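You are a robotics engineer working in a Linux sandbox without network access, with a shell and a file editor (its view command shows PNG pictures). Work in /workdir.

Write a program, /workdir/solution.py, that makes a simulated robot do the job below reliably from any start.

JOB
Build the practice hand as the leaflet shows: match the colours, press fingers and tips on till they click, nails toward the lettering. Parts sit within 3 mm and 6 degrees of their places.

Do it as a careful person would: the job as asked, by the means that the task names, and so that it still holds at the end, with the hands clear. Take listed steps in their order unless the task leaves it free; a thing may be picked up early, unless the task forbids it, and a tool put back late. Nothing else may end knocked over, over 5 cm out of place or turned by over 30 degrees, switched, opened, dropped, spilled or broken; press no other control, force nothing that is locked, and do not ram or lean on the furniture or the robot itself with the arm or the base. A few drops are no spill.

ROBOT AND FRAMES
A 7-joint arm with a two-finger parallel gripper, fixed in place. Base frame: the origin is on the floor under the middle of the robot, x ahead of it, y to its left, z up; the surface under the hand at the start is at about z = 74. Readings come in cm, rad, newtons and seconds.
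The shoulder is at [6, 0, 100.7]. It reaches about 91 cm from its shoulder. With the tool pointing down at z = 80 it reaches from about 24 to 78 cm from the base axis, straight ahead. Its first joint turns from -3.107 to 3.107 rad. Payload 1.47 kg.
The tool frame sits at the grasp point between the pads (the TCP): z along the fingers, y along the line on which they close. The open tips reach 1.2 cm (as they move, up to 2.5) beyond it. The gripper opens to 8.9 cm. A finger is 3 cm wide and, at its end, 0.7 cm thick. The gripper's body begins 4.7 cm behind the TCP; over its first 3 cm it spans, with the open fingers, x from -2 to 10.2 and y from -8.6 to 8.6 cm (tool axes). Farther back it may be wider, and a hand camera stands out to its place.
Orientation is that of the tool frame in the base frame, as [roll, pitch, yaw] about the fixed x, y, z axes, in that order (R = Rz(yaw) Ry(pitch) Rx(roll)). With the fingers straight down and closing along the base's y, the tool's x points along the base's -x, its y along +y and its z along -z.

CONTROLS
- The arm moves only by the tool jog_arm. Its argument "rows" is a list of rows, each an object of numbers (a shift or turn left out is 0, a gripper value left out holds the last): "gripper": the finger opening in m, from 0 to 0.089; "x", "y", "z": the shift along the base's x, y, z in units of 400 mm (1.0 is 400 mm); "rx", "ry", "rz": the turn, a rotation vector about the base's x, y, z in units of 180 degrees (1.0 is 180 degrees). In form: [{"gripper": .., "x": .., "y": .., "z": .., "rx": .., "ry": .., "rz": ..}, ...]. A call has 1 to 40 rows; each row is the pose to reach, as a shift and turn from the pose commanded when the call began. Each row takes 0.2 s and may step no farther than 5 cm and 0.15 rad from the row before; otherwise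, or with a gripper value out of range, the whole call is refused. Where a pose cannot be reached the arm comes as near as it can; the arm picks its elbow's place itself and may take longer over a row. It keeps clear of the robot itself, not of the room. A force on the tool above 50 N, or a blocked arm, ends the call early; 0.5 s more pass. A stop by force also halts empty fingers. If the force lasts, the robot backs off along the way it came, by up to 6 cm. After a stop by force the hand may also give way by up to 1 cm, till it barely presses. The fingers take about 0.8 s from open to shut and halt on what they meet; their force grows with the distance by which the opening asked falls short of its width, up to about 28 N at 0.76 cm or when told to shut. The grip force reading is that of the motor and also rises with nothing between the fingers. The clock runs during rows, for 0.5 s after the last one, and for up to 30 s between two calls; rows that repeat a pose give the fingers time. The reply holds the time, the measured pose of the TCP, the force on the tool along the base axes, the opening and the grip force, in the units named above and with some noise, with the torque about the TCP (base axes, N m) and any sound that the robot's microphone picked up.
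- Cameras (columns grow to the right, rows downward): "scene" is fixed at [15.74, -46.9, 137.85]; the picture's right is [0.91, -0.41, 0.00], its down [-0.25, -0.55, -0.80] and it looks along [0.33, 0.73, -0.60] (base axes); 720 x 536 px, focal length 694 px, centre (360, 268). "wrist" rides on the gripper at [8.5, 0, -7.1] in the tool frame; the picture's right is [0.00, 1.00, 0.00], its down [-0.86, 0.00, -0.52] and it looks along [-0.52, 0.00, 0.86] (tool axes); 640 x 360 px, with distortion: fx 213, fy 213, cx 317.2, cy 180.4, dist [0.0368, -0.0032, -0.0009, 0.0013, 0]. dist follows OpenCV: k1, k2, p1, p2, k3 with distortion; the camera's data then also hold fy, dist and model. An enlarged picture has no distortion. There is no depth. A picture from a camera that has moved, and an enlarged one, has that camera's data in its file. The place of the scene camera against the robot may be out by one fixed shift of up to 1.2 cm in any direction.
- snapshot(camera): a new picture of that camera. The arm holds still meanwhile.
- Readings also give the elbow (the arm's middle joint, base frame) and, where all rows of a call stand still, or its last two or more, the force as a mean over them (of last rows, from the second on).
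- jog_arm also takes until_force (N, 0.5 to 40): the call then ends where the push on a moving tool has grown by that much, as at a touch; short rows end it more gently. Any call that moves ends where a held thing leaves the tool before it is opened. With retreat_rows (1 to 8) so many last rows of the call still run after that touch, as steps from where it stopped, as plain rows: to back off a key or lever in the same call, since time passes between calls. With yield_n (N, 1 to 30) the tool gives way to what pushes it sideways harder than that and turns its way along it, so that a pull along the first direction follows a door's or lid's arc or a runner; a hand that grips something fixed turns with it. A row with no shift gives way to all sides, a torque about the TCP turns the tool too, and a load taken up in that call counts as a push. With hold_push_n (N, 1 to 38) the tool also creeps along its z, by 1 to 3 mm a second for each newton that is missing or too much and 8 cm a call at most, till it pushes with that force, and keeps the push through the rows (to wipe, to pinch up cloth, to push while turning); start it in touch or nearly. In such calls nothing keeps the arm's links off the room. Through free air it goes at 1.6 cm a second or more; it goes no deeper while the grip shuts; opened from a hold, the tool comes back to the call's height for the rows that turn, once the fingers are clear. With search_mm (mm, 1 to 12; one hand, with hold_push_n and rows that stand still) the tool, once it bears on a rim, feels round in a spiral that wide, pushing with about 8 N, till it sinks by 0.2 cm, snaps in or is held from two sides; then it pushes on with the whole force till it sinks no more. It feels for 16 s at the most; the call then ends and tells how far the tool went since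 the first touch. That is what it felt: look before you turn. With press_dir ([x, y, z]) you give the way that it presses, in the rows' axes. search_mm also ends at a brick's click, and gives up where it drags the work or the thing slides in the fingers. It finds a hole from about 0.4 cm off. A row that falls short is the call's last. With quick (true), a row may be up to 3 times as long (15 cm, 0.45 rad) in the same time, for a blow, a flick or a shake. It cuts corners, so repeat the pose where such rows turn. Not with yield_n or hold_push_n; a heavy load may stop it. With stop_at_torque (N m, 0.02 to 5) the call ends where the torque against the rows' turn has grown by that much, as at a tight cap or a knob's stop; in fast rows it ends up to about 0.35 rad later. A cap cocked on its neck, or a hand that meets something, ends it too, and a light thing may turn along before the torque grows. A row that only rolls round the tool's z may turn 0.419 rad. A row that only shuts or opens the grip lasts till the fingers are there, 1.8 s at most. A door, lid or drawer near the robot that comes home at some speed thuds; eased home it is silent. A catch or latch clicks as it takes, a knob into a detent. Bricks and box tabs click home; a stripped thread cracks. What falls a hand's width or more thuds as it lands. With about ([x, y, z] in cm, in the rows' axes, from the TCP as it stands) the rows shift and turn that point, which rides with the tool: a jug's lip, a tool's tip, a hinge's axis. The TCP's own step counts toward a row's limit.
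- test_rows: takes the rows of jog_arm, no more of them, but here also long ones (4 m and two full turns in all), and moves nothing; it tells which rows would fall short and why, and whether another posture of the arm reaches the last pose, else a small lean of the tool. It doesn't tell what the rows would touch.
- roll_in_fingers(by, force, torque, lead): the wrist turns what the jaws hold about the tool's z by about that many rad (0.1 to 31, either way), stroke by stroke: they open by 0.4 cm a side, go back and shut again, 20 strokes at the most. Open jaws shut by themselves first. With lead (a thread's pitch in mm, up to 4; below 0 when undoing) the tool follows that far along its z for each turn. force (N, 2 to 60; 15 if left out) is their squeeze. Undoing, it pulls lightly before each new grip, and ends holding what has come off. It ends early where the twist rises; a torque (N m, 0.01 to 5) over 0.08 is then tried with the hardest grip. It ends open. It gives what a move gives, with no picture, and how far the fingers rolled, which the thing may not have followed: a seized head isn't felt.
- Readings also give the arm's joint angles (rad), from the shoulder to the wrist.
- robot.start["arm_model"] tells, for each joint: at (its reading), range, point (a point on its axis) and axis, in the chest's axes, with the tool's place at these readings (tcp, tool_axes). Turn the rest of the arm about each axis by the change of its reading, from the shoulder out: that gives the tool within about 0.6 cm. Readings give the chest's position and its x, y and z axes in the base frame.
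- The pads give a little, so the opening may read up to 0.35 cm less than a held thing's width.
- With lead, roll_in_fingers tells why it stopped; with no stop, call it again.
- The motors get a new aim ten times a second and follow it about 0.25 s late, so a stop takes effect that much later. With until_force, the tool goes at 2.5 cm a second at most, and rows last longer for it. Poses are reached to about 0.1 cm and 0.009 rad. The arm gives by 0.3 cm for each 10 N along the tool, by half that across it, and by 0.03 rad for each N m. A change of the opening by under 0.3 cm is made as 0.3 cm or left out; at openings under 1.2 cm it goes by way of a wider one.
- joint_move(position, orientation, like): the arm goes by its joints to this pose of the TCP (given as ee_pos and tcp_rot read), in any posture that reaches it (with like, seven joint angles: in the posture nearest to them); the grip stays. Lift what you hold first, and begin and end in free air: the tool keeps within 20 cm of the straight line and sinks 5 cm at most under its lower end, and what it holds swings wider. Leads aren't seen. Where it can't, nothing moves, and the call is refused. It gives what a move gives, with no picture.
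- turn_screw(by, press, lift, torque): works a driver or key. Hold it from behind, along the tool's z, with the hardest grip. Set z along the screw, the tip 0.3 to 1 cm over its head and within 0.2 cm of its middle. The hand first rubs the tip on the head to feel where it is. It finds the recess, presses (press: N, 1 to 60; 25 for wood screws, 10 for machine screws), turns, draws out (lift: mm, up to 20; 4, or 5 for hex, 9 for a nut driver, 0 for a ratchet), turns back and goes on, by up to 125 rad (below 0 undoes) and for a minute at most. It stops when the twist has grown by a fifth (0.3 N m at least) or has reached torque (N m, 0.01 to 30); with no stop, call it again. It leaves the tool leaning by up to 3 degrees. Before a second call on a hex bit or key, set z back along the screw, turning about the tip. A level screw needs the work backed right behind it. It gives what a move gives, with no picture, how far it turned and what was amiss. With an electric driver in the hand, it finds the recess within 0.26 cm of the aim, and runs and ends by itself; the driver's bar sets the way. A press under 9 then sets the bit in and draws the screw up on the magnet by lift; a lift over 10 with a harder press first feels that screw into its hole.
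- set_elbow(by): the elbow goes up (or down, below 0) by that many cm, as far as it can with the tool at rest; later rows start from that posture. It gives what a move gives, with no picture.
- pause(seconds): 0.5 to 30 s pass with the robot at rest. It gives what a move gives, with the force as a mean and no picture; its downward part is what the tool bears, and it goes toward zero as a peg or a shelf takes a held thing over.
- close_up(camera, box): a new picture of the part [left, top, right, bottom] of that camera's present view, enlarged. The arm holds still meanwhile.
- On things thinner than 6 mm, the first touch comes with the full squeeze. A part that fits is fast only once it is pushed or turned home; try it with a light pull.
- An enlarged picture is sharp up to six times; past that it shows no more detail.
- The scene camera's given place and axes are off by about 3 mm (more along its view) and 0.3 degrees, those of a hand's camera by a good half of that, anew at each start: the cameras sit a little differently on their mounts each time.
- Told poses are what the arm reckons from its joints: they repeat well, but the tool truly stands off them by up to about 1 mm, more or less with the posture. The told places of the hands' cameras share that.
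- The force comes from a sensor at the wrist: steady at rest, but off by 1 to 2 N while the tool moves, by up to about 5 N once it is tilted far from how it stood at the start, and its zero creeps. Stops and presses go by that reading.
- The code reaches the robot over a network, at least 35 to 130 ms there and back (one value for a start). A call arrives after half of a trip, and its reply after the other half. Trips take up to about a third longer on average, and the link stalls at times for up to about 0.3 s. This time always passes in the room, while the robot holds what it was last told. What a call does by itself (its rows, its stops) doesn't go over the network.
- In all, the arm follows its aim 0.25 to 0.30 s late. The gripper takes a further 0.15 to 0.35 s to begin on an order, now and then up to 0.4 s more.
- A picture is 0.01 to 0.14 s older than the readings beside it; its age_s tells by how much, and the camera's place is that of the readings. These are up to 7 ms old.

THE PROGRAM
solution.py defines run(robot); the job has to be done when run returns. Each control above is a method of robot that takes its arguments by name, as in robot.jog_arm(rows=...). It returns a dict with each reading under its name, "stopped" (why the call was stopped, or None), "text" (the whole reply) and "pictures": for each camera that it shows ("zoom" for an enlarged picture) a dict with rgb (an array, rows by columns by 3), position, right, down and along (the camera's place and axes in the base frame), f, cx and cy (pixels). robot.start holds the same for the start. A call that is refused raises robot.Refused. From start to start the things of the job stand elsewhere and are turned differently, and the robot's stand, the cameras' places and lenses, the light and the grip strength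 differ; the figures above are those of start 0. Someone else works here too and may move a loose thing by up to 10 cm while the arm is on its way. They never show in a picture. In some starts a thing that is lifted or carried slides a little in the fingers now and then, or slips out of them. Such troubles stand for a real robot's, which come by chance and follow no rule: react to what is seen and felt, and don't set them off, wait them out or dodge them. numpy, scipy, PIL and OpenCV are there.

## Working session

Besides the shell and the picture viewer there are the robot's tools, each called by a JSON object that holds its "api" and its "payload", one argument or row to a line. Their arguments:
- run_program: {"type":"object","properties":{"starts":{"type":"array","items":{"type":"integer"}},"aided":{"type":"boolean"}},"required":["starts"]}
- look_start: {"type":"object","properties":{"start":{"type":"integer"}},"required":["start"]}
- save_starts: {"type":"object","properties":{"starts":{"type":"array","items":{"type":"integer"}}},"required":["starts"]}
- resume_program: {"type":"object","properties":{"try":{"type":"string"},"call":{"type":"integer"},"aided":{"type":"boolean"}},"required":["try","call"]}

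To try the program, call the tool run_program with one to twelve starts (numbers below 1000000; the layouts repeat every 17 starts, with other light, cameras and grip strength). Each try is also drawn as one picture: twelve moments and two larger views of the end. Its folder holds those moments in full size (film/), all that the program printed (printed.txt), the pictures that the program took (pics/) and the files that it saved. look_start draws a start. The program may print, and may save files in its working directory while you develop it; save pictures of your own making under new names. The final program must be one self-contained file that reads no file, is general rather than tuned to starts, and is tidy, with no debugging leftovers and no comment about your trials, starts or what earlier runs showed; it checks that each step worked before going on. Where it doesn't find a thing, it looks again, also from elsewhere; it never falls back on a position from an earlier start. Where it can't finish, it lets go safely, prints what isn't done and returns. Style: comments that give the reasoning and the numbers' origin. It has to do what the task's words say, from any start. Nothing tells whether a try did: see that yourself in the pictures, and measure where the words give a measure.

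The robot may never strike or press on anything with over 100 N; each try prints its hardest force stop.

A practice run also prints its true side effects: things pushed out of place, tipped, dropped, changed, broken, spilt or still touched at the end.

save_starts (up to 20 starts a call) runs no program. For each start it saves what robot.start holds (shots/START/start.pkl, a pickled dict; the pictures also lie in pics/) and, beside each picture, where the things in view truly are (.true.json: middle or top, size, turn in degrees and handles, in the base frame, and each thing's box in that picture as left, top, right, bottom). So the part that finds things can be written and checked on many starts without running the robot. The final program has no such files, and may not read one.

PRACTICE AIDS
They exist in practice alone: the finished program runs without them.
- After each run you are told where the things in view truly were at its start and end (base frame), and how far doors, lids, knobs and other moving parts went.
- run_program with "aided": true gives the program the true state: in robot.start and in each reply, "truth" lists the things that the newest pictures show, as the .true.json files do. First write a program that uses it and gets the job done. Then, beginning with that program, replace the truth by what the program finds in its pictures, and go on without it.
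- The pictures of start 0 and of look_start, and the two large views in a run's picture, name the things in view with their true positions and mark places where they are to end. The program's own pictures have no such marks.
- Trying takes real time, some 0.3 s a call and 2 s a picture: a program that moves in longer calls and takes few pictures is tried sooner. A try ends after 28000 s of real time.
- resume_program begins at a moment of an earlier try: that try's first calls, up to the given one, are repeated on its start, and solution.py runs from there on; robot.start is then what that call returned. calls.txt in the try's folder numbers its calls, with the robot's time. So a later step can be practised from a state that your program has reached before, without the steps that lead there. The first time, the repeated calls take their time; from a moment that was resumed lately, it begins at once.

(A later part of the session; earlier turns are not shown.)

View /workdir/view/m0.png

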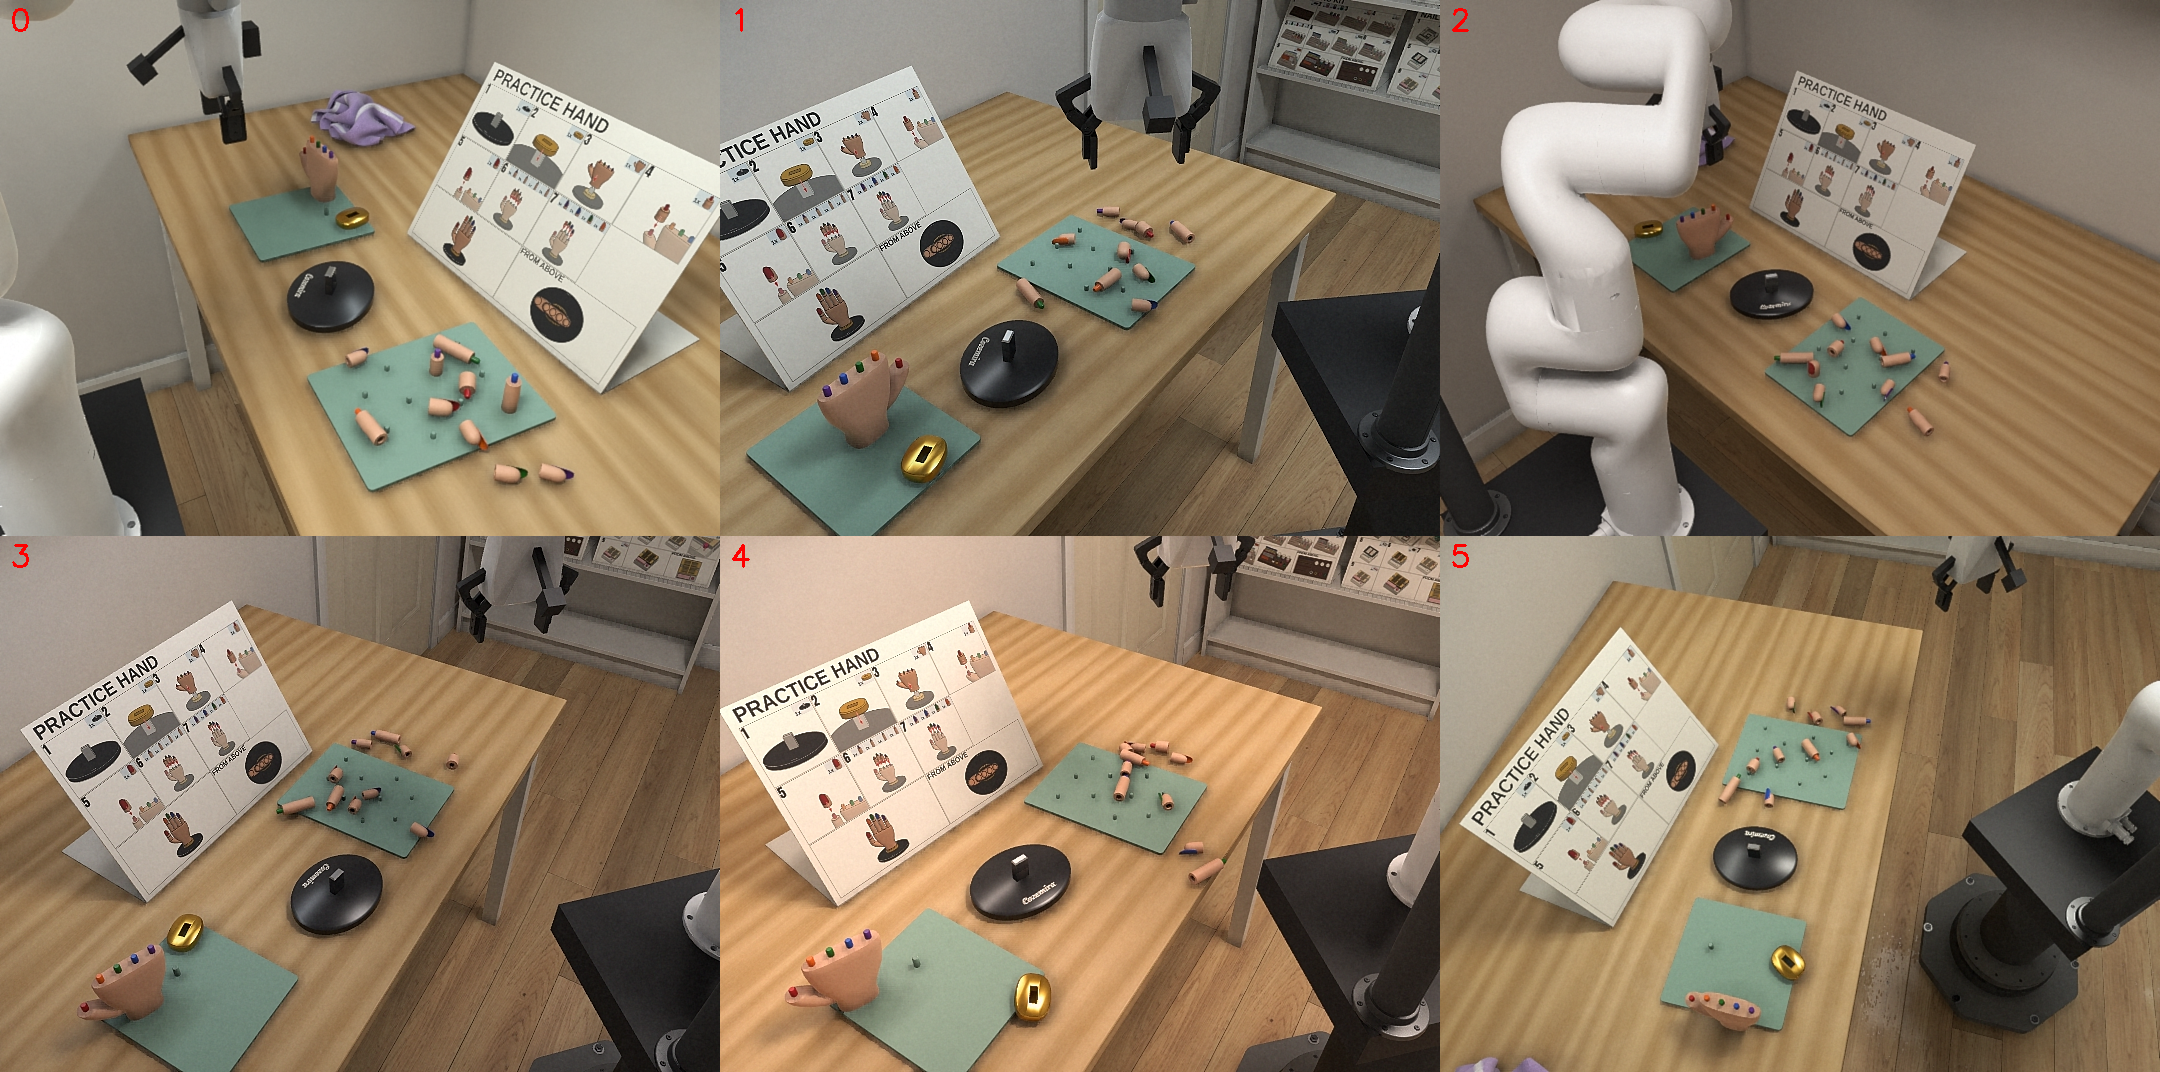

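View /workdir/view/m1.png

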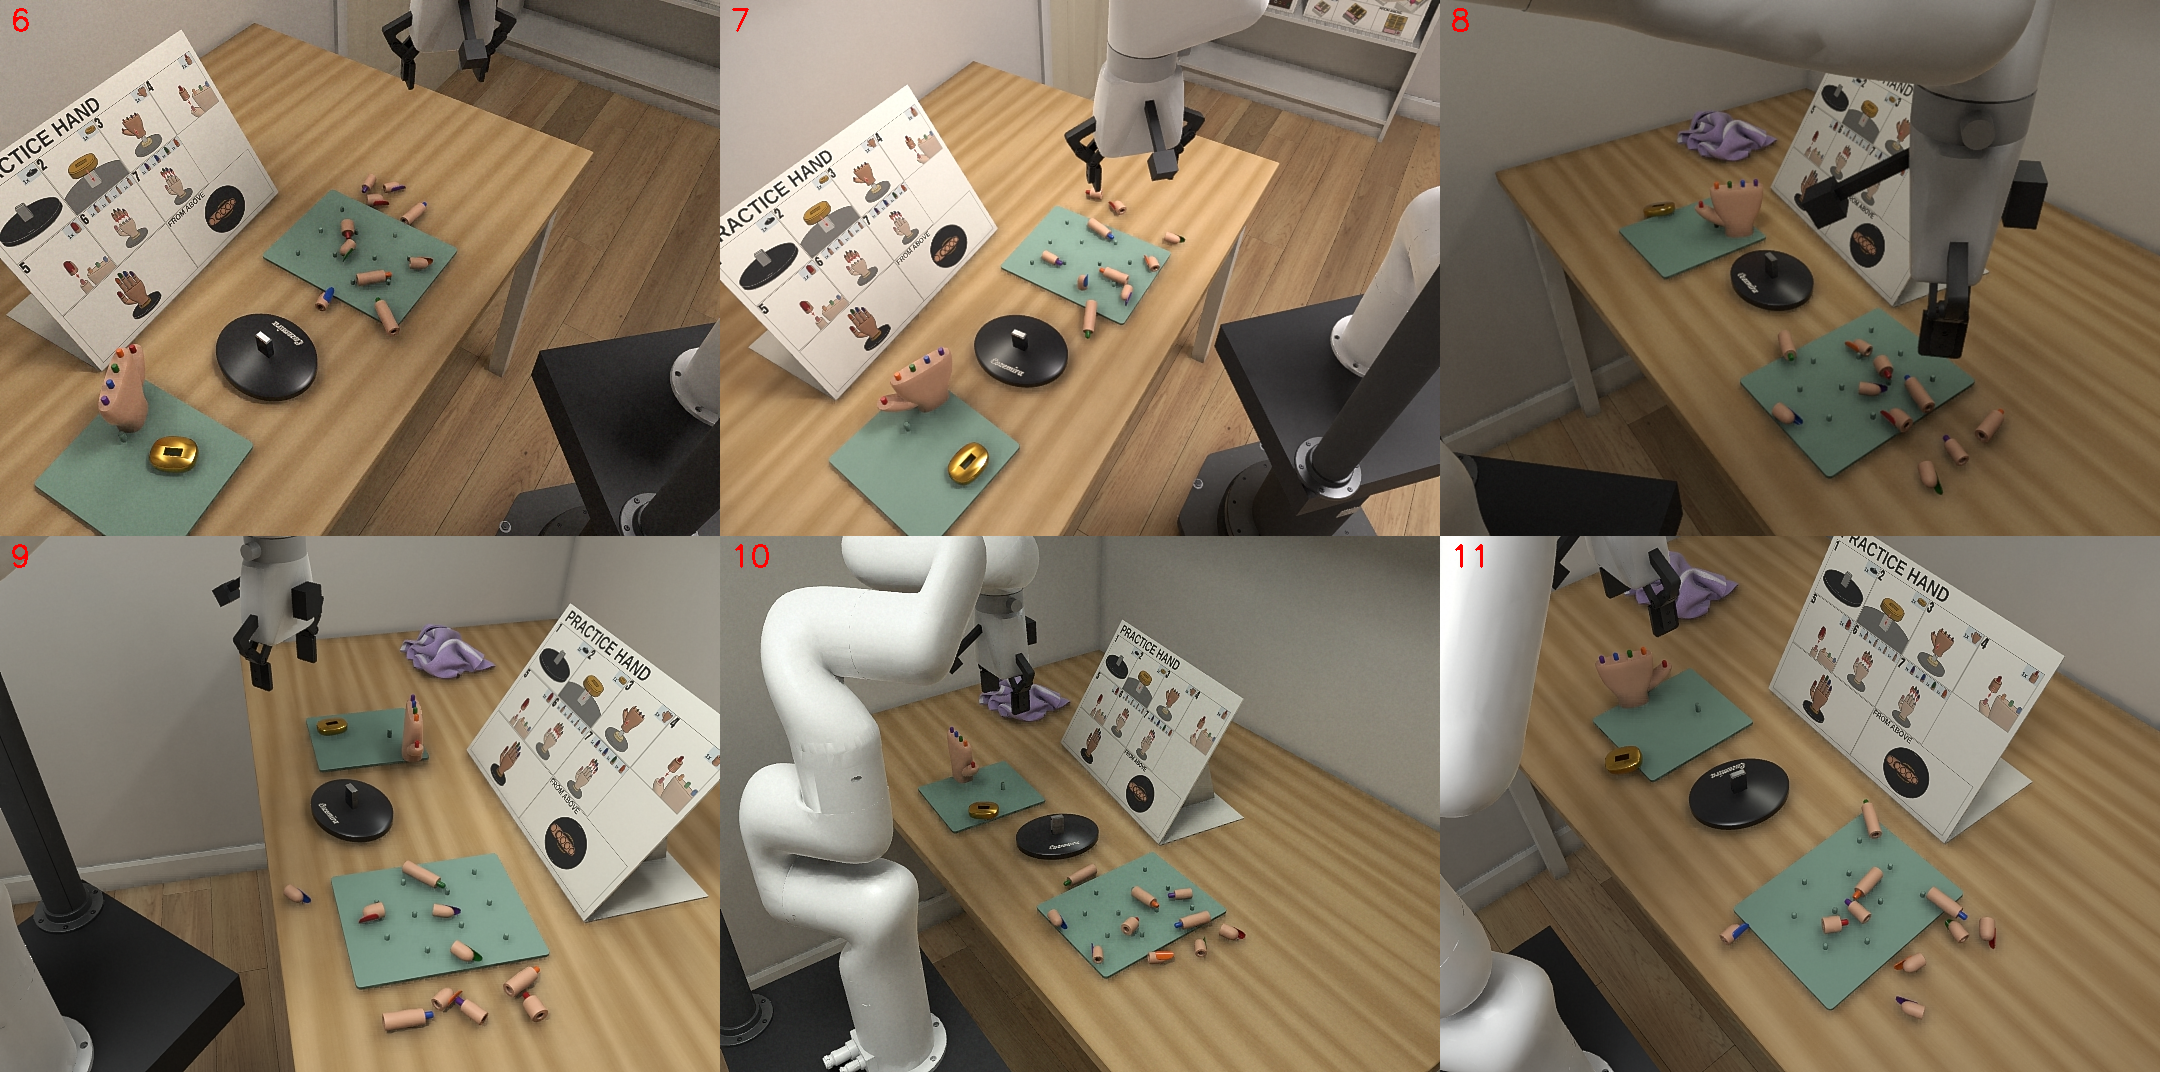

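View /workdir/view/m2.png

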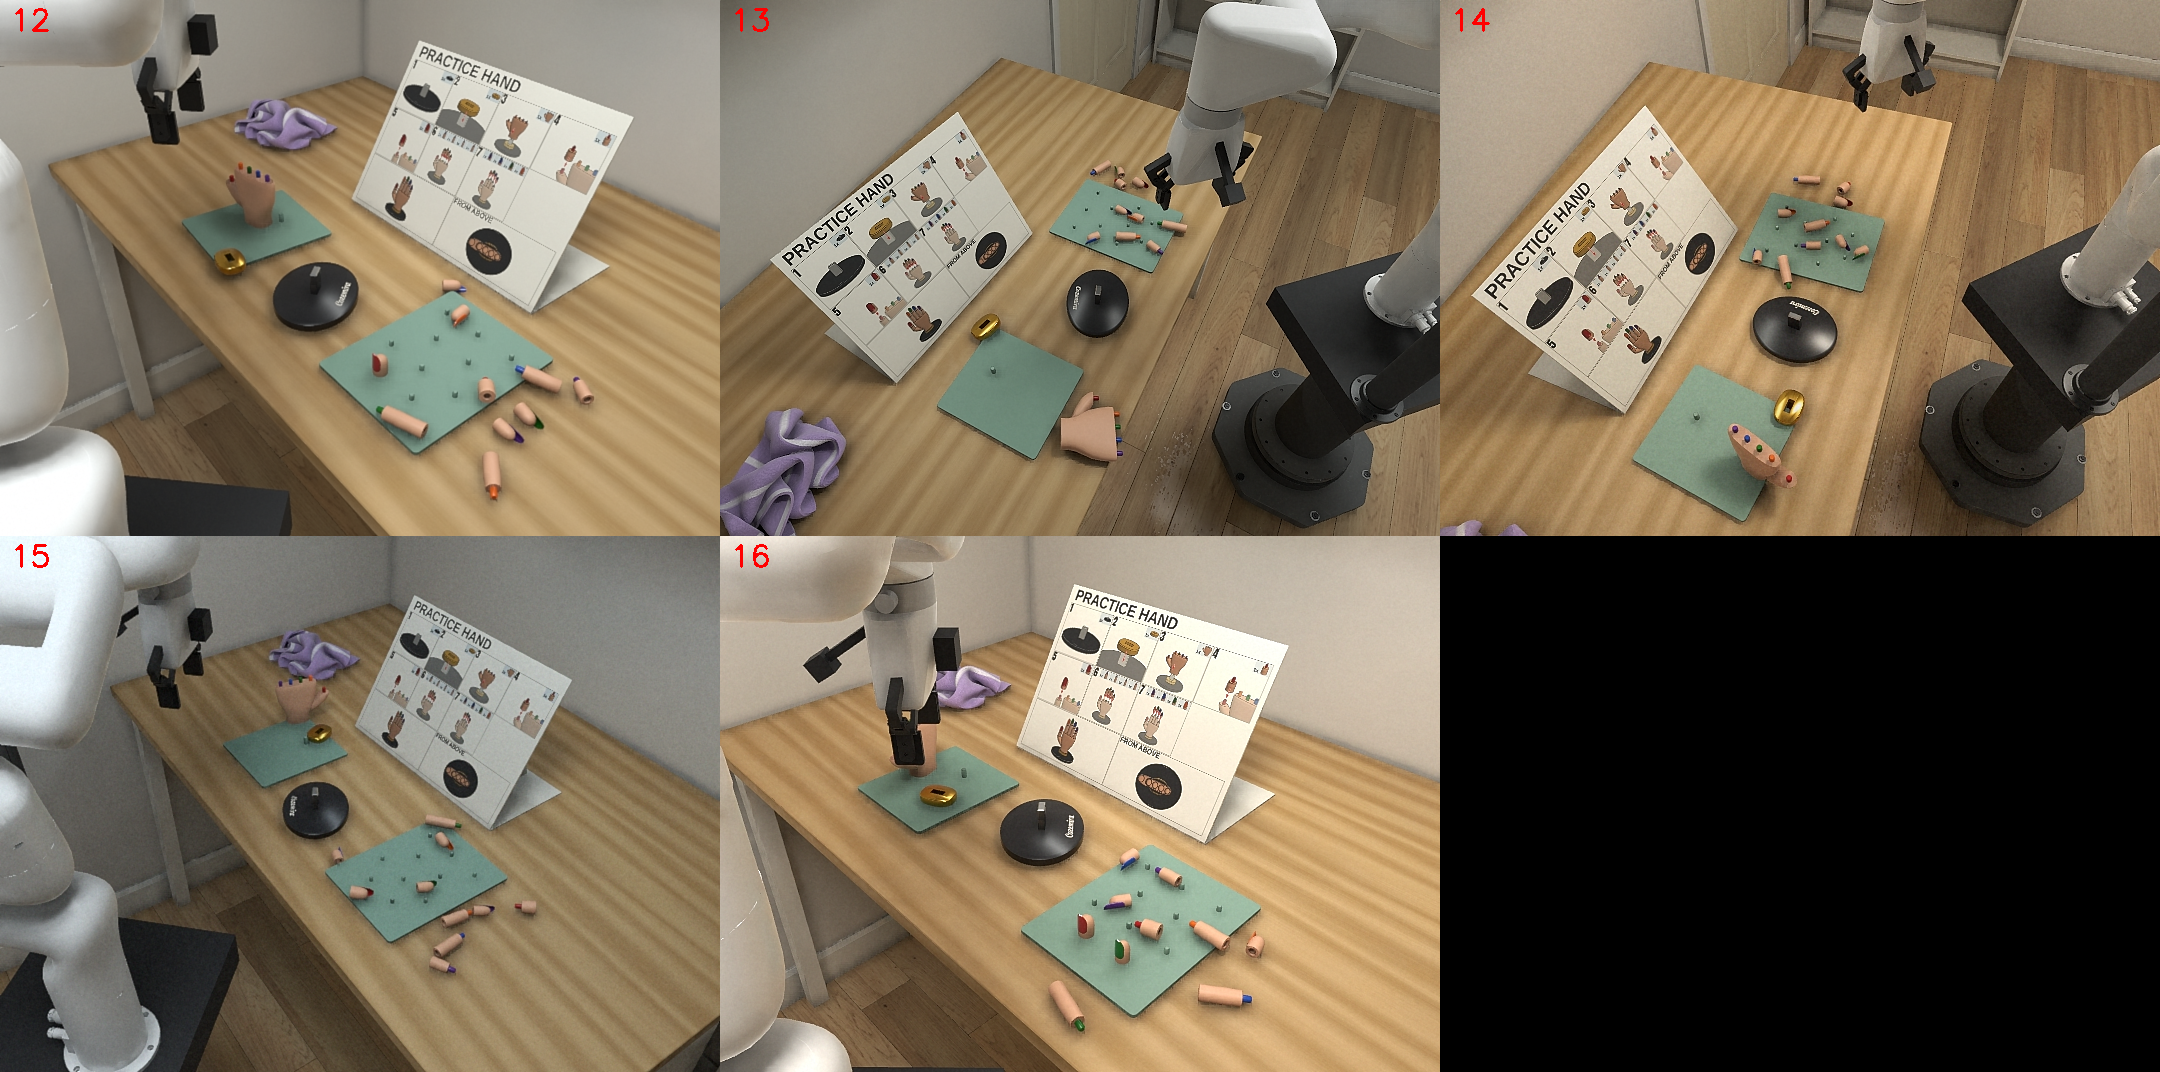

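```bash
cd /workdir; python3 -c "
import json
for s in range(17):
    T={}
    for c in ['scene','wrist']:
        for t in json.load(open(f'shots/{s}/pics/000_{c}.true.json'))['things']:
            T[(t['name'],tuple(t['centre']))]=t
    print('---',s)
    for t in T.values():
        extra={k:v for k,v in t.items() if k not in ('name','centre','size','yaw','tilt','foot_top_z','box')}
        print('  %-24s'%t['name'],t['centre'],t['size'] if s==0 or 'board' in t['name'] else '',t['yaw'],t['tilt'],extra or '')
"
```

```text
--- 0
  hand base                [44.6, 25.9, 76.7] [15.5, 12.4, 5.4] -130.0 0 
  wrist ring               [55.6, 42.6, 75.5] [5.8, 4.4, 1.4] 13.0 0 
  plastic palm             [54.2, 54.1, 79.8] [11.8, 3.6, 10.1] -83.0 0 
  plastic thumb            [52.5, 1.3, 75.8] [2.2, 2.2, 3.3] -45.0 94 
  red nailed fingertip     [48.2, -0.4, 75.7] [2.0, 2.1, 3.6] 47.0 93 
  orange pegged finger     [39.0, 1.1, 75.7] [1.9, 1.9, 5.3] 152.0 91 
  orange nailed fingertip  [49.1, -5.4, 75.6] [1.8, 1.9, 3.6] -12.0 92 
  green pegged finger      [54.8, 7.4, 75.7] [1.9, 1.9, 6.5] -150.0 91 
  green nailed fingertip   [50.5, -11.1, 74.9] [1.8, 1.9, 3.6] 48.0 92 
  blue pegged finger       [55.8, -3.0, 77.7] [1.9, 1.9, 5.8] -90.0 0 
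  blue nailed fingertip    [42.8, 11.9, 75.6] [1.8, 1.9, 3.6] 88.0 92 
  purple pegged finger     [50.8, 6.0, 76.7] [1.8, 1.8, 3.9] -90.0 0 
  purple nailed fingertip  [55.1, -13.2, 74.7] [1.6, 1.7, 3.6] 38.0 92 
  parts board              [48.0, 47.5, 75.2] [18.0, 20.0, 2.4] -90.0 0 
--- 1
  hand base                [8.2, 61.0, 76.7]  159.0 0 
  wrist ring               [-6.7, 71.1, 75.5]  -23.0 0 
  plastic palm             [-0.3, 77.1, 79.8]  138.0 0 
  plastic thumb            [36.4, 37.0, 75.0]  -64.0 94 
  red nailed fingertip     [29.4, 42.1, 75.7]  -114.0 93 
  orange pegged finger     [22.6, 46.1, 75.7]  67.0 91 
  orange nailed fingertip  [34.8, 51.0, 75.6]  64.0 94 
  green pegged finger      [21.8, 57.1, 74.9]  114.0 91 
  green nailed fingertip   [23.6, 40.1, 75.6]  -78.0 92 
  blue pegged finger       [36.0, 31.2, 74.9]  18.0 91 
  blue nailed fingertip    [16.3, 41.5, 75.6]  -23.0 92 
  purple pegged finger     [43.8, 42.2, 74.8]  -8.0 92 
  purple nailed fingertip  [39.5, 39.6, 74.8]  148.0 91 
  parts board              [28.3, 46.7, 74.8] [19.0, 25.0, 1.6] -45.0 0 
--- 2
  hand base                [49.7, 19.6, 76.7]  -35.0 0 
  wrist ring               [45.7, 51.0, 75.5]  -29.0 0 
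  plastic palm             [50.1, 37.9, 79.8]  167.0 0 
  plastic thumb            [47.3, 1.5, 75.8]  -68.0 94 
  red nailed fingertip     [40.8, 1.0, 76.6]  -90.0 0 
  orange pegged finger     [44.9, -17.2, 74.9]  73.0 91 
  orange nailed fingertip  [51.9, -3.5, 75.6]  -39.0 92 
  green pegged finger      [40.4, 5.2, 75.7]  -156.0 91 
  green nailed fingertip   [37.3, -3.2, 75.6]  -65.0 92 
  blue pegged finger       [52.2, -7.6, 75.7]  -62.0 91 
  blue nailed fingertip    [52.1, 4.9, 75.6]  -24.0 92 
  purple pegged finger     [56.1, -14.3, 74.8]  -53.0 92 
  purple nailed fingertip  [45.6, -10.1, 75.5]  -88.0 92 
  parts board              [47.7, 42.4, 75.2] [18.0, 20.0, 2.4] -91.0 0 
  practice hand leaflet    [75.5, 21.6, 87.3]  -89.0 0 
  parts board              [48.0, -2.0, 74.8] [19.0, 25.0, 1.6] -90.0 0 
--- 3
  hand base                [26.3, 53.0, 76.7]  127.0 0 
  wrist ring               [24.4, 75.4, 75.5]  150.0 0 
  plastic palm             [14.4, 82.9, 79.8]  -66.0 0 
  plastic thumb            [50.6, 25.5, 75.0]  -29.0 94 
  red nailed fingertip     [51.7, 46.9, 75.7]  16.0 94 
  orange pegged finger     [45.3, 49.0, 75.7]  -132.0 91 
  orange nailed fingertip  [43.4, 45.6, 75.6]  45.0 92 
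  green pegged finger      [45.3, 55.7, 75.7]  13.0 92 
  green nailed fingertip   [56.1, 33.4, 74.8]  92.0 92 
  blue pegged finger       [60.6, 35.5, 74.9]  50.0 91 
  blue nailed fingertip    [34.3, 37.0, 75.6]  -68.0 94 
  purple pegged finger     [59.8, 40.4, 74.8]  -23.0 92 
  purple nailed fingertip  [45.2, 42.2, 75.5]  -1.0 92 
  parts board              [46.0, 43.1, 74.8] [19.0, 25.0, 1.6] -45.0 0 
--- 4
  hand base                [19.5, 57.7, 76.7]  -62.0 0 
  wrist ring               [-0.1, 59.4, 75.3]  166.0 15 
  plastic palm             [4.8, 81.5, 79.8]  -68.0 0 
  plastic thumb            [46.1, 28.4, 75.0]  59.0 94 
  red nailed fingertip     [47.1, 34.6, 75.0]  109.0 91 
  orange pegged finger     [42.7, 33.9, 75.7]  139.0 91 
  orange nailed fingertip  [41.8, 25.6, 74.8]  -42.0 92 
  green pegged finger      [15.6, 30.6, 74.9]  -158.0 91 
  green nailed fingertip   [31.2, 32.1, 75.6]  75.0 92 
  blue pegged finger       [35.9, 38.1, 75.7]  59.0 91 
  blue nailed fingertip    [20.4, 31.7, 74.9]  160.0 92 
  purple pegged finger     [40.7, 36.0, 75.6]  57.0 92 
  purple nailed fingertip  [47.2, 32.5, 74.8]  158.0 91 
  parts board              [35.7, 39.1, 74.8] [19.0, 25.0, 1.6] -42.0 0 
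--- 5
  hand base                [30.1, 60.8, 76.7]  49.0 0 
  wrist ring               [10.4, 65.4, 75.5]  15.0 0 
  plastic palm             [8.5, 77.6, 79.8]  -135.0 0 
  plastic thumb            [48.2, 51.0, 75.8]  -131.0 94 
  red nailed fingertip     [53.2, 33.5, 74.9]  73.0 93 
  orange pegged finger     [45.1, 39.4, 75.7]  -97.0 91 
  orange nailed fingertip  [42.6, 30.8, 75.6]  -110.0 92 
  green pegged finger      [45.7, 57.6, 75.5]  70.0 79 
  green nailed fingertip   [58.6, 36.4, 74.8]  -130.0 92 
  blue pegged finger       [47.4, 26.5, 74.9]  -121.0 91 
  blue nailed fingertip    [40.1, 52.2, 74.9]  -123.0 93 
  purple pegged finger     [48.2, 45.6, 75.6]  -89.0 92 
  purple nailed fingertip  [52.3, 28.0, 74.7]  91.0 92 
  parts board              [46.0, 43.1, 74.8] [19.0, 25.0, 1.6] -45.0 0 
--- 6
  hand base                [22.0, 59.6, 76.7]  39.0 0 
  wrist ring               [9.1, 72.1, 75.5]  74.0 0 
  plastic palm             [17.3, 77.3, 79.8]  168.0 0 
  plastic thumb            [42.8, 44.4, 75.8]  -112.0 94 
  red nailed fingertip     [50.0, 38.0, 75.0]  1.0 91 
  orange pegged finger     [32.6, 42.2, 75.7]  -2.0 91 
  orange nailed fingertip  [34.1, 34.4, 75.6]  -19.0 92 
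  green pegged finger      [25.3, 42.0, 75.7]  -77.0 91 
  green nailed fingertip   [38.8, 45.5, 75.6]  -144.0 92 
  blue pegged finger       [45.9, 32.5, 74.9]  35.0 91 
  blue nailed fingertip    [30.6, 50.1, 74.9]  -121.0 92 
  purple pegged finger     [54.2, 38.9, 74.8]  -133.0 92 
  purple nailed fingertip  [53.0, 34.5, 74.8]  15.0 91 
  parts board              [38.9, 43.1, 74.8] [19.0, 25.0, 1.6] -45.0 0 
--- 7
  hand base                [18.9, 54.6, 76.7]  -130.0 0 
  wrist ring               [2.0, 65.0, 75.5]  128.0 0 
  plastic palm             [13.2, 70.3, 79.8]  -67.0 0 
  plastic thumb            [52.1, 33.7, 75.0]  59.0 94 
  red nailed fingertip     [47.5, 30.2, 74.9]  93.0 93 
  orange pegged finger     [29.8, 36.2, 75.7]  -39.0 91 
  orange nailed fingertip  [31.3, 28.7, 75.6]  80.0 92 
  green pegged finger      [21.7, 42.7, 75.3]  -105.0 101 
  green nailed fingertip   [36.2, 22.4, 74.8]  -48.0 92 
  blue pegged finger       [40.9, 35.2, 75.7]  -62.0 91 
  blue nailed fingertip    [29.2, 41.9, 76.6]  -45.0 0 
  purple pegged finger     [36.1, 45.7, 75.6]  142.0 92 
  purple nailed fingertip  [25.0, 35.5, 75.5]  -134.0 92 
  parts board              [35.4, 39.6, 74.8] [19.0, 25.0, 1.6] -45.0 0 
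--- 8
  hand base                [20.3, 59.5, 76.7]  -50.0 0 
  wrist ring               [-4.1, 77.3, 75.3]  -175.0 14 
  plastic palm             [10.8, 72.1, 79.8]  17.0 0 
  plastic thumb            [38.8, 40.9, 75.9]  113.0 88 
  red nailed fingertip     [40.5, 33.2, 75.7]  -147.0 93 
  orange pegged finger     [52.1, 34.5, 74.9]  57.0 91 
  orange nailed fingertip  [35.1, 45.3, 75.6]  -147.0 94 
  green pegged finger      [25.5, 43.5, 75.7]  76.0 77 
  green nailed fingertip   [44.5, 25.5, 74.8]  8.0 92 
  blue pegged finger       [43.0, 37.7, 75.7]  31.0 91 
  blue nailed fingertip    [27.3, 31.4, 75.6]  45.0 92 
  purple pegged finger     [47.3, 30.1, 74.8]  -160.0 92 
  purple nailed fingertip  [37.5, 37.4, 75.5]  82.0 92 
  parts board              [35.4, 39.6, 74.8] [19.0, 25.0, 1.6] -45.0 0 
--- 9
  hand base                [10.4, 55.2, 76.7]  -26.0 0 
  wrist ring               [-6.2, 73.3, 75.5]  51.0 0 
  plastic palm             [11.3, 73.3, 79.8]  125.0 0 
  plastic thumb            [48.2, 36.8, 75.0]  143.0 94 
  red nailed fingertip     [25.1, 37.7, 75.7]  -51.0 93 
  orange pegged finger     [45.9, 39.6, 74.9]  -22.0 91 
  orange nailed fingertip  [39.2, 32.5, 74.8]  174.0 91 
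  green pegged finger      [27.8, 47.7, 75.7]  86.0 91 
  green nailed fingertip   [38.7, 38.7, 75.6]  74.0 92 
  blue pegged finger       [37.0, 27.4, 74.9]  44.0 91 
  blue nailed fingertip    [14.6, 35.4, 74.8]  73.0 92 
  purple pegged finger     [42.3, 32.4, 74.8]  -110.0 92 
  purple nailed fingertip  [33.4, 43.6, 75.5]  104.0 92 
  parts board              [0.4, 74.6, 75.2] [18.0, 20.0, 2.4] -45.0 0 
  parts board              [31.8, 43.1, 74.8] [19.0, 25.0, 1.6] -45.0 0 
--- 10
  hand base                [49.0, 26.0, 76.7]  -17.0 0 
  wrist ring               [41.6, 40.4, 75.5]  145.0 0 
  plastic palm             [44.4, 53.2, 79.8]  87.0 0 
  plastic thumb            [45.0, -0.8, 75.8]  -57.0 94 
  red nailed fingertip     [57.0, -10.9, 74.9]  12.0 93 
  orange pegged finger     [50.6, 2.4, 75.9]  96.0 87 
  orange nailed fingertip  [44.7, -8.2, 74.9]  -120.0 94 
  green pegged finger      [45.6, 14.3, 74.9]  -86.0 91 
  green nailed fingertip   [51.3, -9.7, 74.8]  147.0 91 
  blue pegged finger       [53.1, -5.7, 75.7]  -107.0 91 
  blue nailed fingertip    [35.9, 6.7, 75.6]  -17.0 92 
  purple pegged finger     [55.9, 0.2, 75.6]  -128.0 92 
  purple nailed fingertip  [37.2, -2.2, 75.5]  138.0 92 
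  parts board              [44.4, 46.9, 75.2] [18.0, 20.0, 2.4] -93.0 0 
  practice hand leaflet    [75.6, 33.0, 87.3]  -99.0 0 
  parts board              [48.0, 3.0, 74.8] [19.0, 25.0, 1.6] -90.0 0 
--- 11
  hand base                [48.7, 22.3, 76.7]  166.0 0 
  wrist ring               [39.2, 39.3, 75.3]  -35.0 13 
  plastic palm             [49.5, 49.9, 79.8]  157.0 0 
  plastic thumb            [43.7, -3.8, 75.8]  -105.0 94 
  red nailed fingertip     [57.7, -17.4, 74.9]  -62.0 93 
  orange pegged finger     [50.9, -2.1, 75.7]  98.0 91 
  orange nailed fingertip  [47.1, -13.8, 74.8]  -97.0 91 
  green pegged finger      [59.6, 5.6, 75.7]  -29.0 91 
  green nailed fingertip   [55.2, -14.2, 74.9]  169.0 90 
  blue pegged finger       [56.7, -11.5, 75.7]  1.0 91 
  blue nailed fingertip    [33.6, 4.5, 74.9]  -88.0 91 
  purple pegged finger     [47.3, -3.9, 75.7]  173.0 92 
  purple nailed fingertip  [42.9, -17.5, 74.8]  -149.0 91 
  parts board              [50.3, 42.1, 75.2] [18.0, 20.0, 2.4] -91.0 0 
  practice hand leaflet    [75.6, 16.3, 87.3]  -93.0 0 
--- 12
  hand base                [13.8, 55.1, 76.7]  83.0 0 
  wrist ring               [-0.9, 61.3, 75.5]  -55.0 0 
  plastic palm             [-0.6, 75.4, 79.8]  -35.0 0 
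  plastic thumb            [37.9, 37.9, 75.8]  168.0 94 
  red nailed fingertip     [24.6, 40.1, 76.6]  -45.0 0 
  orange pegged finger     [38.2, 25.4, 74.9]  -88.0 91 
  orange nailed fingertip  [34.5, 51.6, 75.6]  -47.0 92 
  green pegged finger      [27.7, 31.6, 75.7]  65.0 91 
  green nailed fingertip   [42.9, 34.4, 74.8]  25.0 92 
  blue pegged finger       [44.5, 40.8, 75.5]  24.0 80 
  blue nailed fingertip    [34.2, 59.6, 74.9]  93.0 90 
  purple pegged finger     [50.0, 40.0, 74.8]  -176.0 92 
  purple nailed fingertip  [40.3, 31.9, 74.7]  34.0 92 
  parts board              [0.4, 72.9, 75.2] [18.0, 20.0, 2.4] -50.0 0 
  parts board              [31.8, 43.1, 74.8] [19.0, 25.0, 1.6] -45.0 0 
--- 13
  hand base                [23.3, 57.8, 76.7]  156.0 0 
  wrist ring               [24.3, 80.1, 75.3]  122.0 17 
  plastic palm             [0.0, 66.9, 75.5]  164.0 94 
  plastic thumb            [53.7, 42.0, 75.0]  -70.0 94 
  red nailed fingertip     [52.1, 37.3, 74.9]  -71.0 93 
  orange pegged finger     [37.0, 46.1, 75.7]  -24.0 91 
  orange nailed fingertip  [41.9, 42.5, 75.6]  120.0 92 
  green pegged finger      [37.0, 35.8, 75.7]  -31.0 91 
  green nailed fingertip   [58.1, 40.3, 74.8]  75.0 92 
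  blue pegged finger       [60.1, 44.7, 74.9]  111.0 91 
  blue nailed fingertip    [39.0, 53.9, 75.6]  178.0 92 
  purple pegged finger     [32.2, 41.7, 75.6]  127.0 92 
  purple nailed fingertip  [44.4, 44.5, 75.5]  -60.0 92 
  parts board              [42.4, 46.7, 74.8] [19.0, 25.0, 1.6] -45.0 0 
--- 14
  hand base                [22.0, 55.9, 76.7]  39.0 0 
  wrist ring               [9.1, 63.3, 75.5]  130.0 0 
  plastic palm             [2.2, 70.8, 79.8]  26.0 0 
  plastic thumb            [48.4, 30.5, 75.0]  -67.0 94 
  red nailed fingertip     [44.6, 33.2, 74.9]  -63.0 93 
  orange pegged finger     [41.0, 41.3, 75.7]  -10.0 91 
  orange nailed fingertip  [46.6, 45.3, 75.6]  -35.0 92 
  green pegged finger      [33.4, 52.1, 75.5]  -177.0 107 
  green nailed fingertip   [31.2, 37.3, 75.6]  170.0 92 
  blue pegged finger       [54.2, 36.9, 74.9]  59.0 91 
  blue nailed fingertip    [39.6, 55.1, 75.6]  51.0 92 
  purple pegged finger     [37.0, 44.9, 75.6]  -20.0 92 
  purple nailed fingertip  [34.5, 39.0, 75.5]  -102.0 92 
  parts board              [38.9, 43.1, 74.8] [19.0, 25.0, 1.6] -45.0 0 
--- 15
  hand base                [21.9, 52.8, 76.7]  -79.0 0 
  wrist ring               [17.1, 76.7, 75.5]  -111.0 0 
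  plastic palm             [12.1, 83.0, 79.8]  -149.0 0 
  plastic thumb            [60.7, 35.2, 75.0]  180.0 94 
  red nailed fingertip     [34.4, 32.5, 75.7]  79.0 93 
  orange pegged finger     [50.2, 31.0, 74.9]  -52.0 91 
  orange nailed fingertip  [46.4, 47.4, 75.6]  26.0 92 
  green pegged finger      [45.8, 52.6, 75.7]  -92.0 91 
  green nailed fingertip   [44.8, 36.2, 75.6]  104.0 92 
  blue pegged finger       [49.6, 25.4, 74.9]  139.0 91 
  blue nailed fingertip    [28.2, 41.7, 74.8]  -149.0 91 
  purple pegged finger     [48.9, 21.0, 74.8]  -97.0 92 
  purple nailed fingertip  [54.3, 33.4, 74.7]  94.0 92 
  parts board              [11.0, 71.1, 75.2] [18.0, 20.0, 2.4] -45.0 0 
--- 16
  hand base                [18.1, 61.5, 76.7]  89.0 0 
  wrist ring               [1.2, 70.1, 75.5]  160.0 0 
  plastic palm             [-3.7, 78.1, 79.8]  66.0 0 
  plastic thumb            [32.1, 40.1, 75.8]  -136.0 94 
  red nailed fingertip     [24.6, 40.1, 76.6]  -45.0 0 
  orange pegged finger     [39.3, 39.4, 75.7]  -140.0 91 
  orange nailed fingertip  [45.3, 38.7, 74.8]  139.0 92 
  green pegged finger      [22.7, 28.6, 74.9]  29.0 91 
  green nailed fingertip   [28.8, 35.9, 76.6]  -45.0 0 
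  blue pegged finger       [40.0, 30.4, 74.9]  -9.0 91 
  blue nailed fingertip    [30.2, 53.8, 75.6]  -57.0 92 
  purple pegged finger     [35.5, 50.4, 75.6]  53.0 92 
  purple nailed fingertip  [28.5, 45.1, 75.5]  -89.0 92 
  parts board              [31.8, 43.1, 74.8] [19.0, 25.0, 1.6] -45.0 0 
  parts board              [0.4, 74.6, 75.2] [18.0, 20.0, 2.4] -45.0 0 
```

```bash
cd /workdir; cat > solution.py <<'EOF'
import numpy as np
def run(robot):
    for box in ([290,40,440,170],[400,40,580,190],[280,110,430,240],[380,130,560,270],[290,170,400,250],[380,200,500,290],
                [270,250,380,340],[170,230,270,290],[340,360,450,450],[400,300,560,420]):
        robot.close_up(camera='scene',box=box)
    print(robot.snapshot(camera='wrist')['text'])
EOF
```

```text
(no output)
```

{"api": "run_program", "payload": {
  "starts": [16],
  "aided": true
}}

```text
start 16: the program ran to its end; ended at 1 s after 11 calls; force stops 0; side effects: none; picture: runs/002_start16/film.png
truly, at the start (base frame, cm): hand base middle [18.1, 61.5, 76.7], turned 89.0 degrees; wrist ring middle [1.2, 70.1, 75.5], turned 160.0 degrees; plastic palm middle [-3.7, 78.1, 79.8], turned 66.0 degrees; plastic thumb middle [32.1, 40.1, 75.8], turned -136.0 degrees; red nailed fingertip middle [24.6, 40.1, 76.6], turned -45.0 degrees; orange pegged finger middle [39.3, 39.4, 75.7], turned -140.0 degrees; orange nailed fingertip middle [45.3, 38.7, 74.8], turned 139.0 degrees; green pegged finger middle [22.7, 28.6, 74.9], turned 29.0 degrees; green nailed fingertip middle [28.8, 35.9, 76.6], turned -45.0 degrees; blue pegged finger middle [40.0, 30.4, 74.9], turned -9.0 degrees; blue nailed fingertip middle [30.2, 53.8, 75.6], turned -57.0 degrees; purple pegged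 finger middle [35.5, 50.4, 75.6], turned 53.0 degrees; purple nailed fingertip middle [28.5, 45.1, 75.5], turned -89.0 degrees; parts board middle [31.8, 43.1, 74.8], turned -45.0 degrees; parts board middle [0.4, 74.6, 75.2], turned -45.0 degrees
truly, at the end (base frame, cm): hand base middle [18.1, 61.5, 76.7], turned 89.0 degrees; wrist ring middle [1.2, 70.1, 75.5], turned 160.0 degrees; plastic palm middle [-3.7, 78.1, 79.8], turned 66.0 degrees; plastic thumb middle [32.1, 40.1, 75.8], turned -136.0 degrees; red nailed fingertip middle [24.6, 40.1, 76.6], turned -45.0 degrees; orange pegged finger middle [39.3, 39.4, 75.7], turned -140.0 degrees; orange nailed fingertip middle [45.3, 38.7, 74.8], turned 139.0 degrees; green pegged finger middle [22.7, 28.6, 74.9], turned 29.0 degrees; green nailed fingertip middle [28.8, 35.9, 76.6], turned -45.0 degrees; blue pegged finger middle [40.0, 30.4, 74.9], turned -9.0 degrees; blue nailed fingertip middle [30.2, 53.8, 75.6], turned -57.0 degrees; purple pegged finger middle [35.5, 50.4, 75.6], turned 53.0 degrees; purple nailed fingertip middle [28.5, 45.1, 75.5], turned -89.0 degrees; parts board middle [31.8, 43.1, 74.8], turned -45.0 degrees; parts board middle [0.4, 74.6, 75.2], turned -45.0 degrees
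taken
```

```bash
cd /workdir; ls -R runs/002_start16; cat runs/002_start16/calls.txt | head -20; cat runs/002_start16/pics/001*.json; python3 -c "
import cv2,glob
for f in sorted(glob.glob('runs/002_start16/pics/*.png')): print(f,cv2.imread(f).shape)"
```

```text
runs/002_start16:
calls.txt
film
film.png
pics
printed.txt
solution.py

runs/002_start16/film:
00_0s.png
01_0s.png
02_0s.png
03_0s.png
04_0s.png
05_0s.png
06_1s.png
07_1s.png
08_1s.png
09_1s.png
10_1s.png
11_1s.png

runs/002_start16/pics:
000_scene.json
000_scene.png
000_wrist.json
000_wrist.png
001_zoom.json
001_zoom.png
002_zoom.json
002_zoom.png
003_zoom.json
003_zoom.png
004_zoom.json
004_zoom.png
005_zoom.json
005_zoom.png
006_zoom.json
006_zoom.png
007_zoom.json
007_zoom.png
008_zoom.json
008_zoom.png
009_zoom.json
009_zoom.png
010_zoom.json
010_zoom.png
011_wrist.json
011_wrist.png
1 0.1 s close_up
2 0.1 s close_up
3 0.2 s close_up
4 0.3 s close_up
5 0.4 s close_up
6 0.5 s close_up
7 0.6 s close_up
8 0.7 s close_up
9 0.8 s close_up
10 0.9 s close_up
11 1.0 s snapshot
{"position": [24.07, -21.01, 133.85], "right": [1.0, 0.0068, 0.0], "down": [0.0038, -0.5511, -0.8344], "along": [-0.0057, 0.8344, -0.5511], "f": 2839.6, "cx": 339.4, "cy": 940.1, "age_s": 0.071}runs/002_start16/pics/000_scene.png (536, 720, 3)
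runs/002_start16/pics/000_wrist.png (360, 640, 3)
runs/002_start16/pics/001_zoom.png (536, 720, 3)
runs/002_start16/pics/002_zoom.png (536, 720, 3)
runs/002_start16/pics/003_zoom.png (536, 720, 3)
runs/002_start16/pics/004_zoom.png (536, 720, 3)
runs/002_start16/pics/005_zoom.png (536, 720, 3)
runs/002_start16/pics/006_zoom.png (536, 720, 3)
runs/002_start16/pics/007_zoom.png (536, 720, 3)
runs/002_start16/pics/008_zoom.png (536, 720, 3)
runs/002_start16/pics/009_zoom.png (536, 720, 3)
runs/002_start16/pics/010_zoom.png (536, 720, 3)
runs/002_start16/pics/011_wrist.png (360, 640, 3)
```

View /workdir/runs/002_start16/film.png

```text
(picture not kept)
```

```bash
cd /workdir; cat > mont.py <<'EOF'
import sys,cv2,numpy as np
def mont(files,out,cols=3,scale=1.0,label=True):
    ims=[cv2.imread(f) if isinstance(f,str) else f for f in files]
    H=max(i.shape[0] for i in ims);W=max(i.shape[1] for i in ims)
    t=[]
    for f,i in zip(files,ims):
        c=np.zeros((H,W,3),np.uint8);c[:i.shape[0],:i.shape[1]]=i
        if scale!=1: c=cv2.resize(c,None,fx=scale,fy=scale,interpolation=cv2.INTER_AREA if scale<1 else cv2.INTER_CUBIC)
        if label and isinstance(f,str): cv2.putText(c,f.split('/')[-1][:-4],(4,14),0,0.5,(0,255,255),1)
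        t.append(c)
    while len(t)%cols: t.append(np.zeros_like(t[0]))
    cv2.imwrite(out,np.vstack([np.hstack(t[i:i+cols]) for i in range(0,len(t),cols)]))
if __name__=='__main__':
    mont(sys.argv[4:],sys.argv[1],int(sys.argv[2]),float(sys.argv[3]))
EOF
python3 mont.py view/a.png 3 1 runs/002_start16/pics/00[1-6]_zoom.png; python3 mont.py view/b.png 2 1 runs/002_start16/pics/00[7-9]_zoom.png runs/002_start16/pics/010_zoom.png
```

```text
(no output)
```

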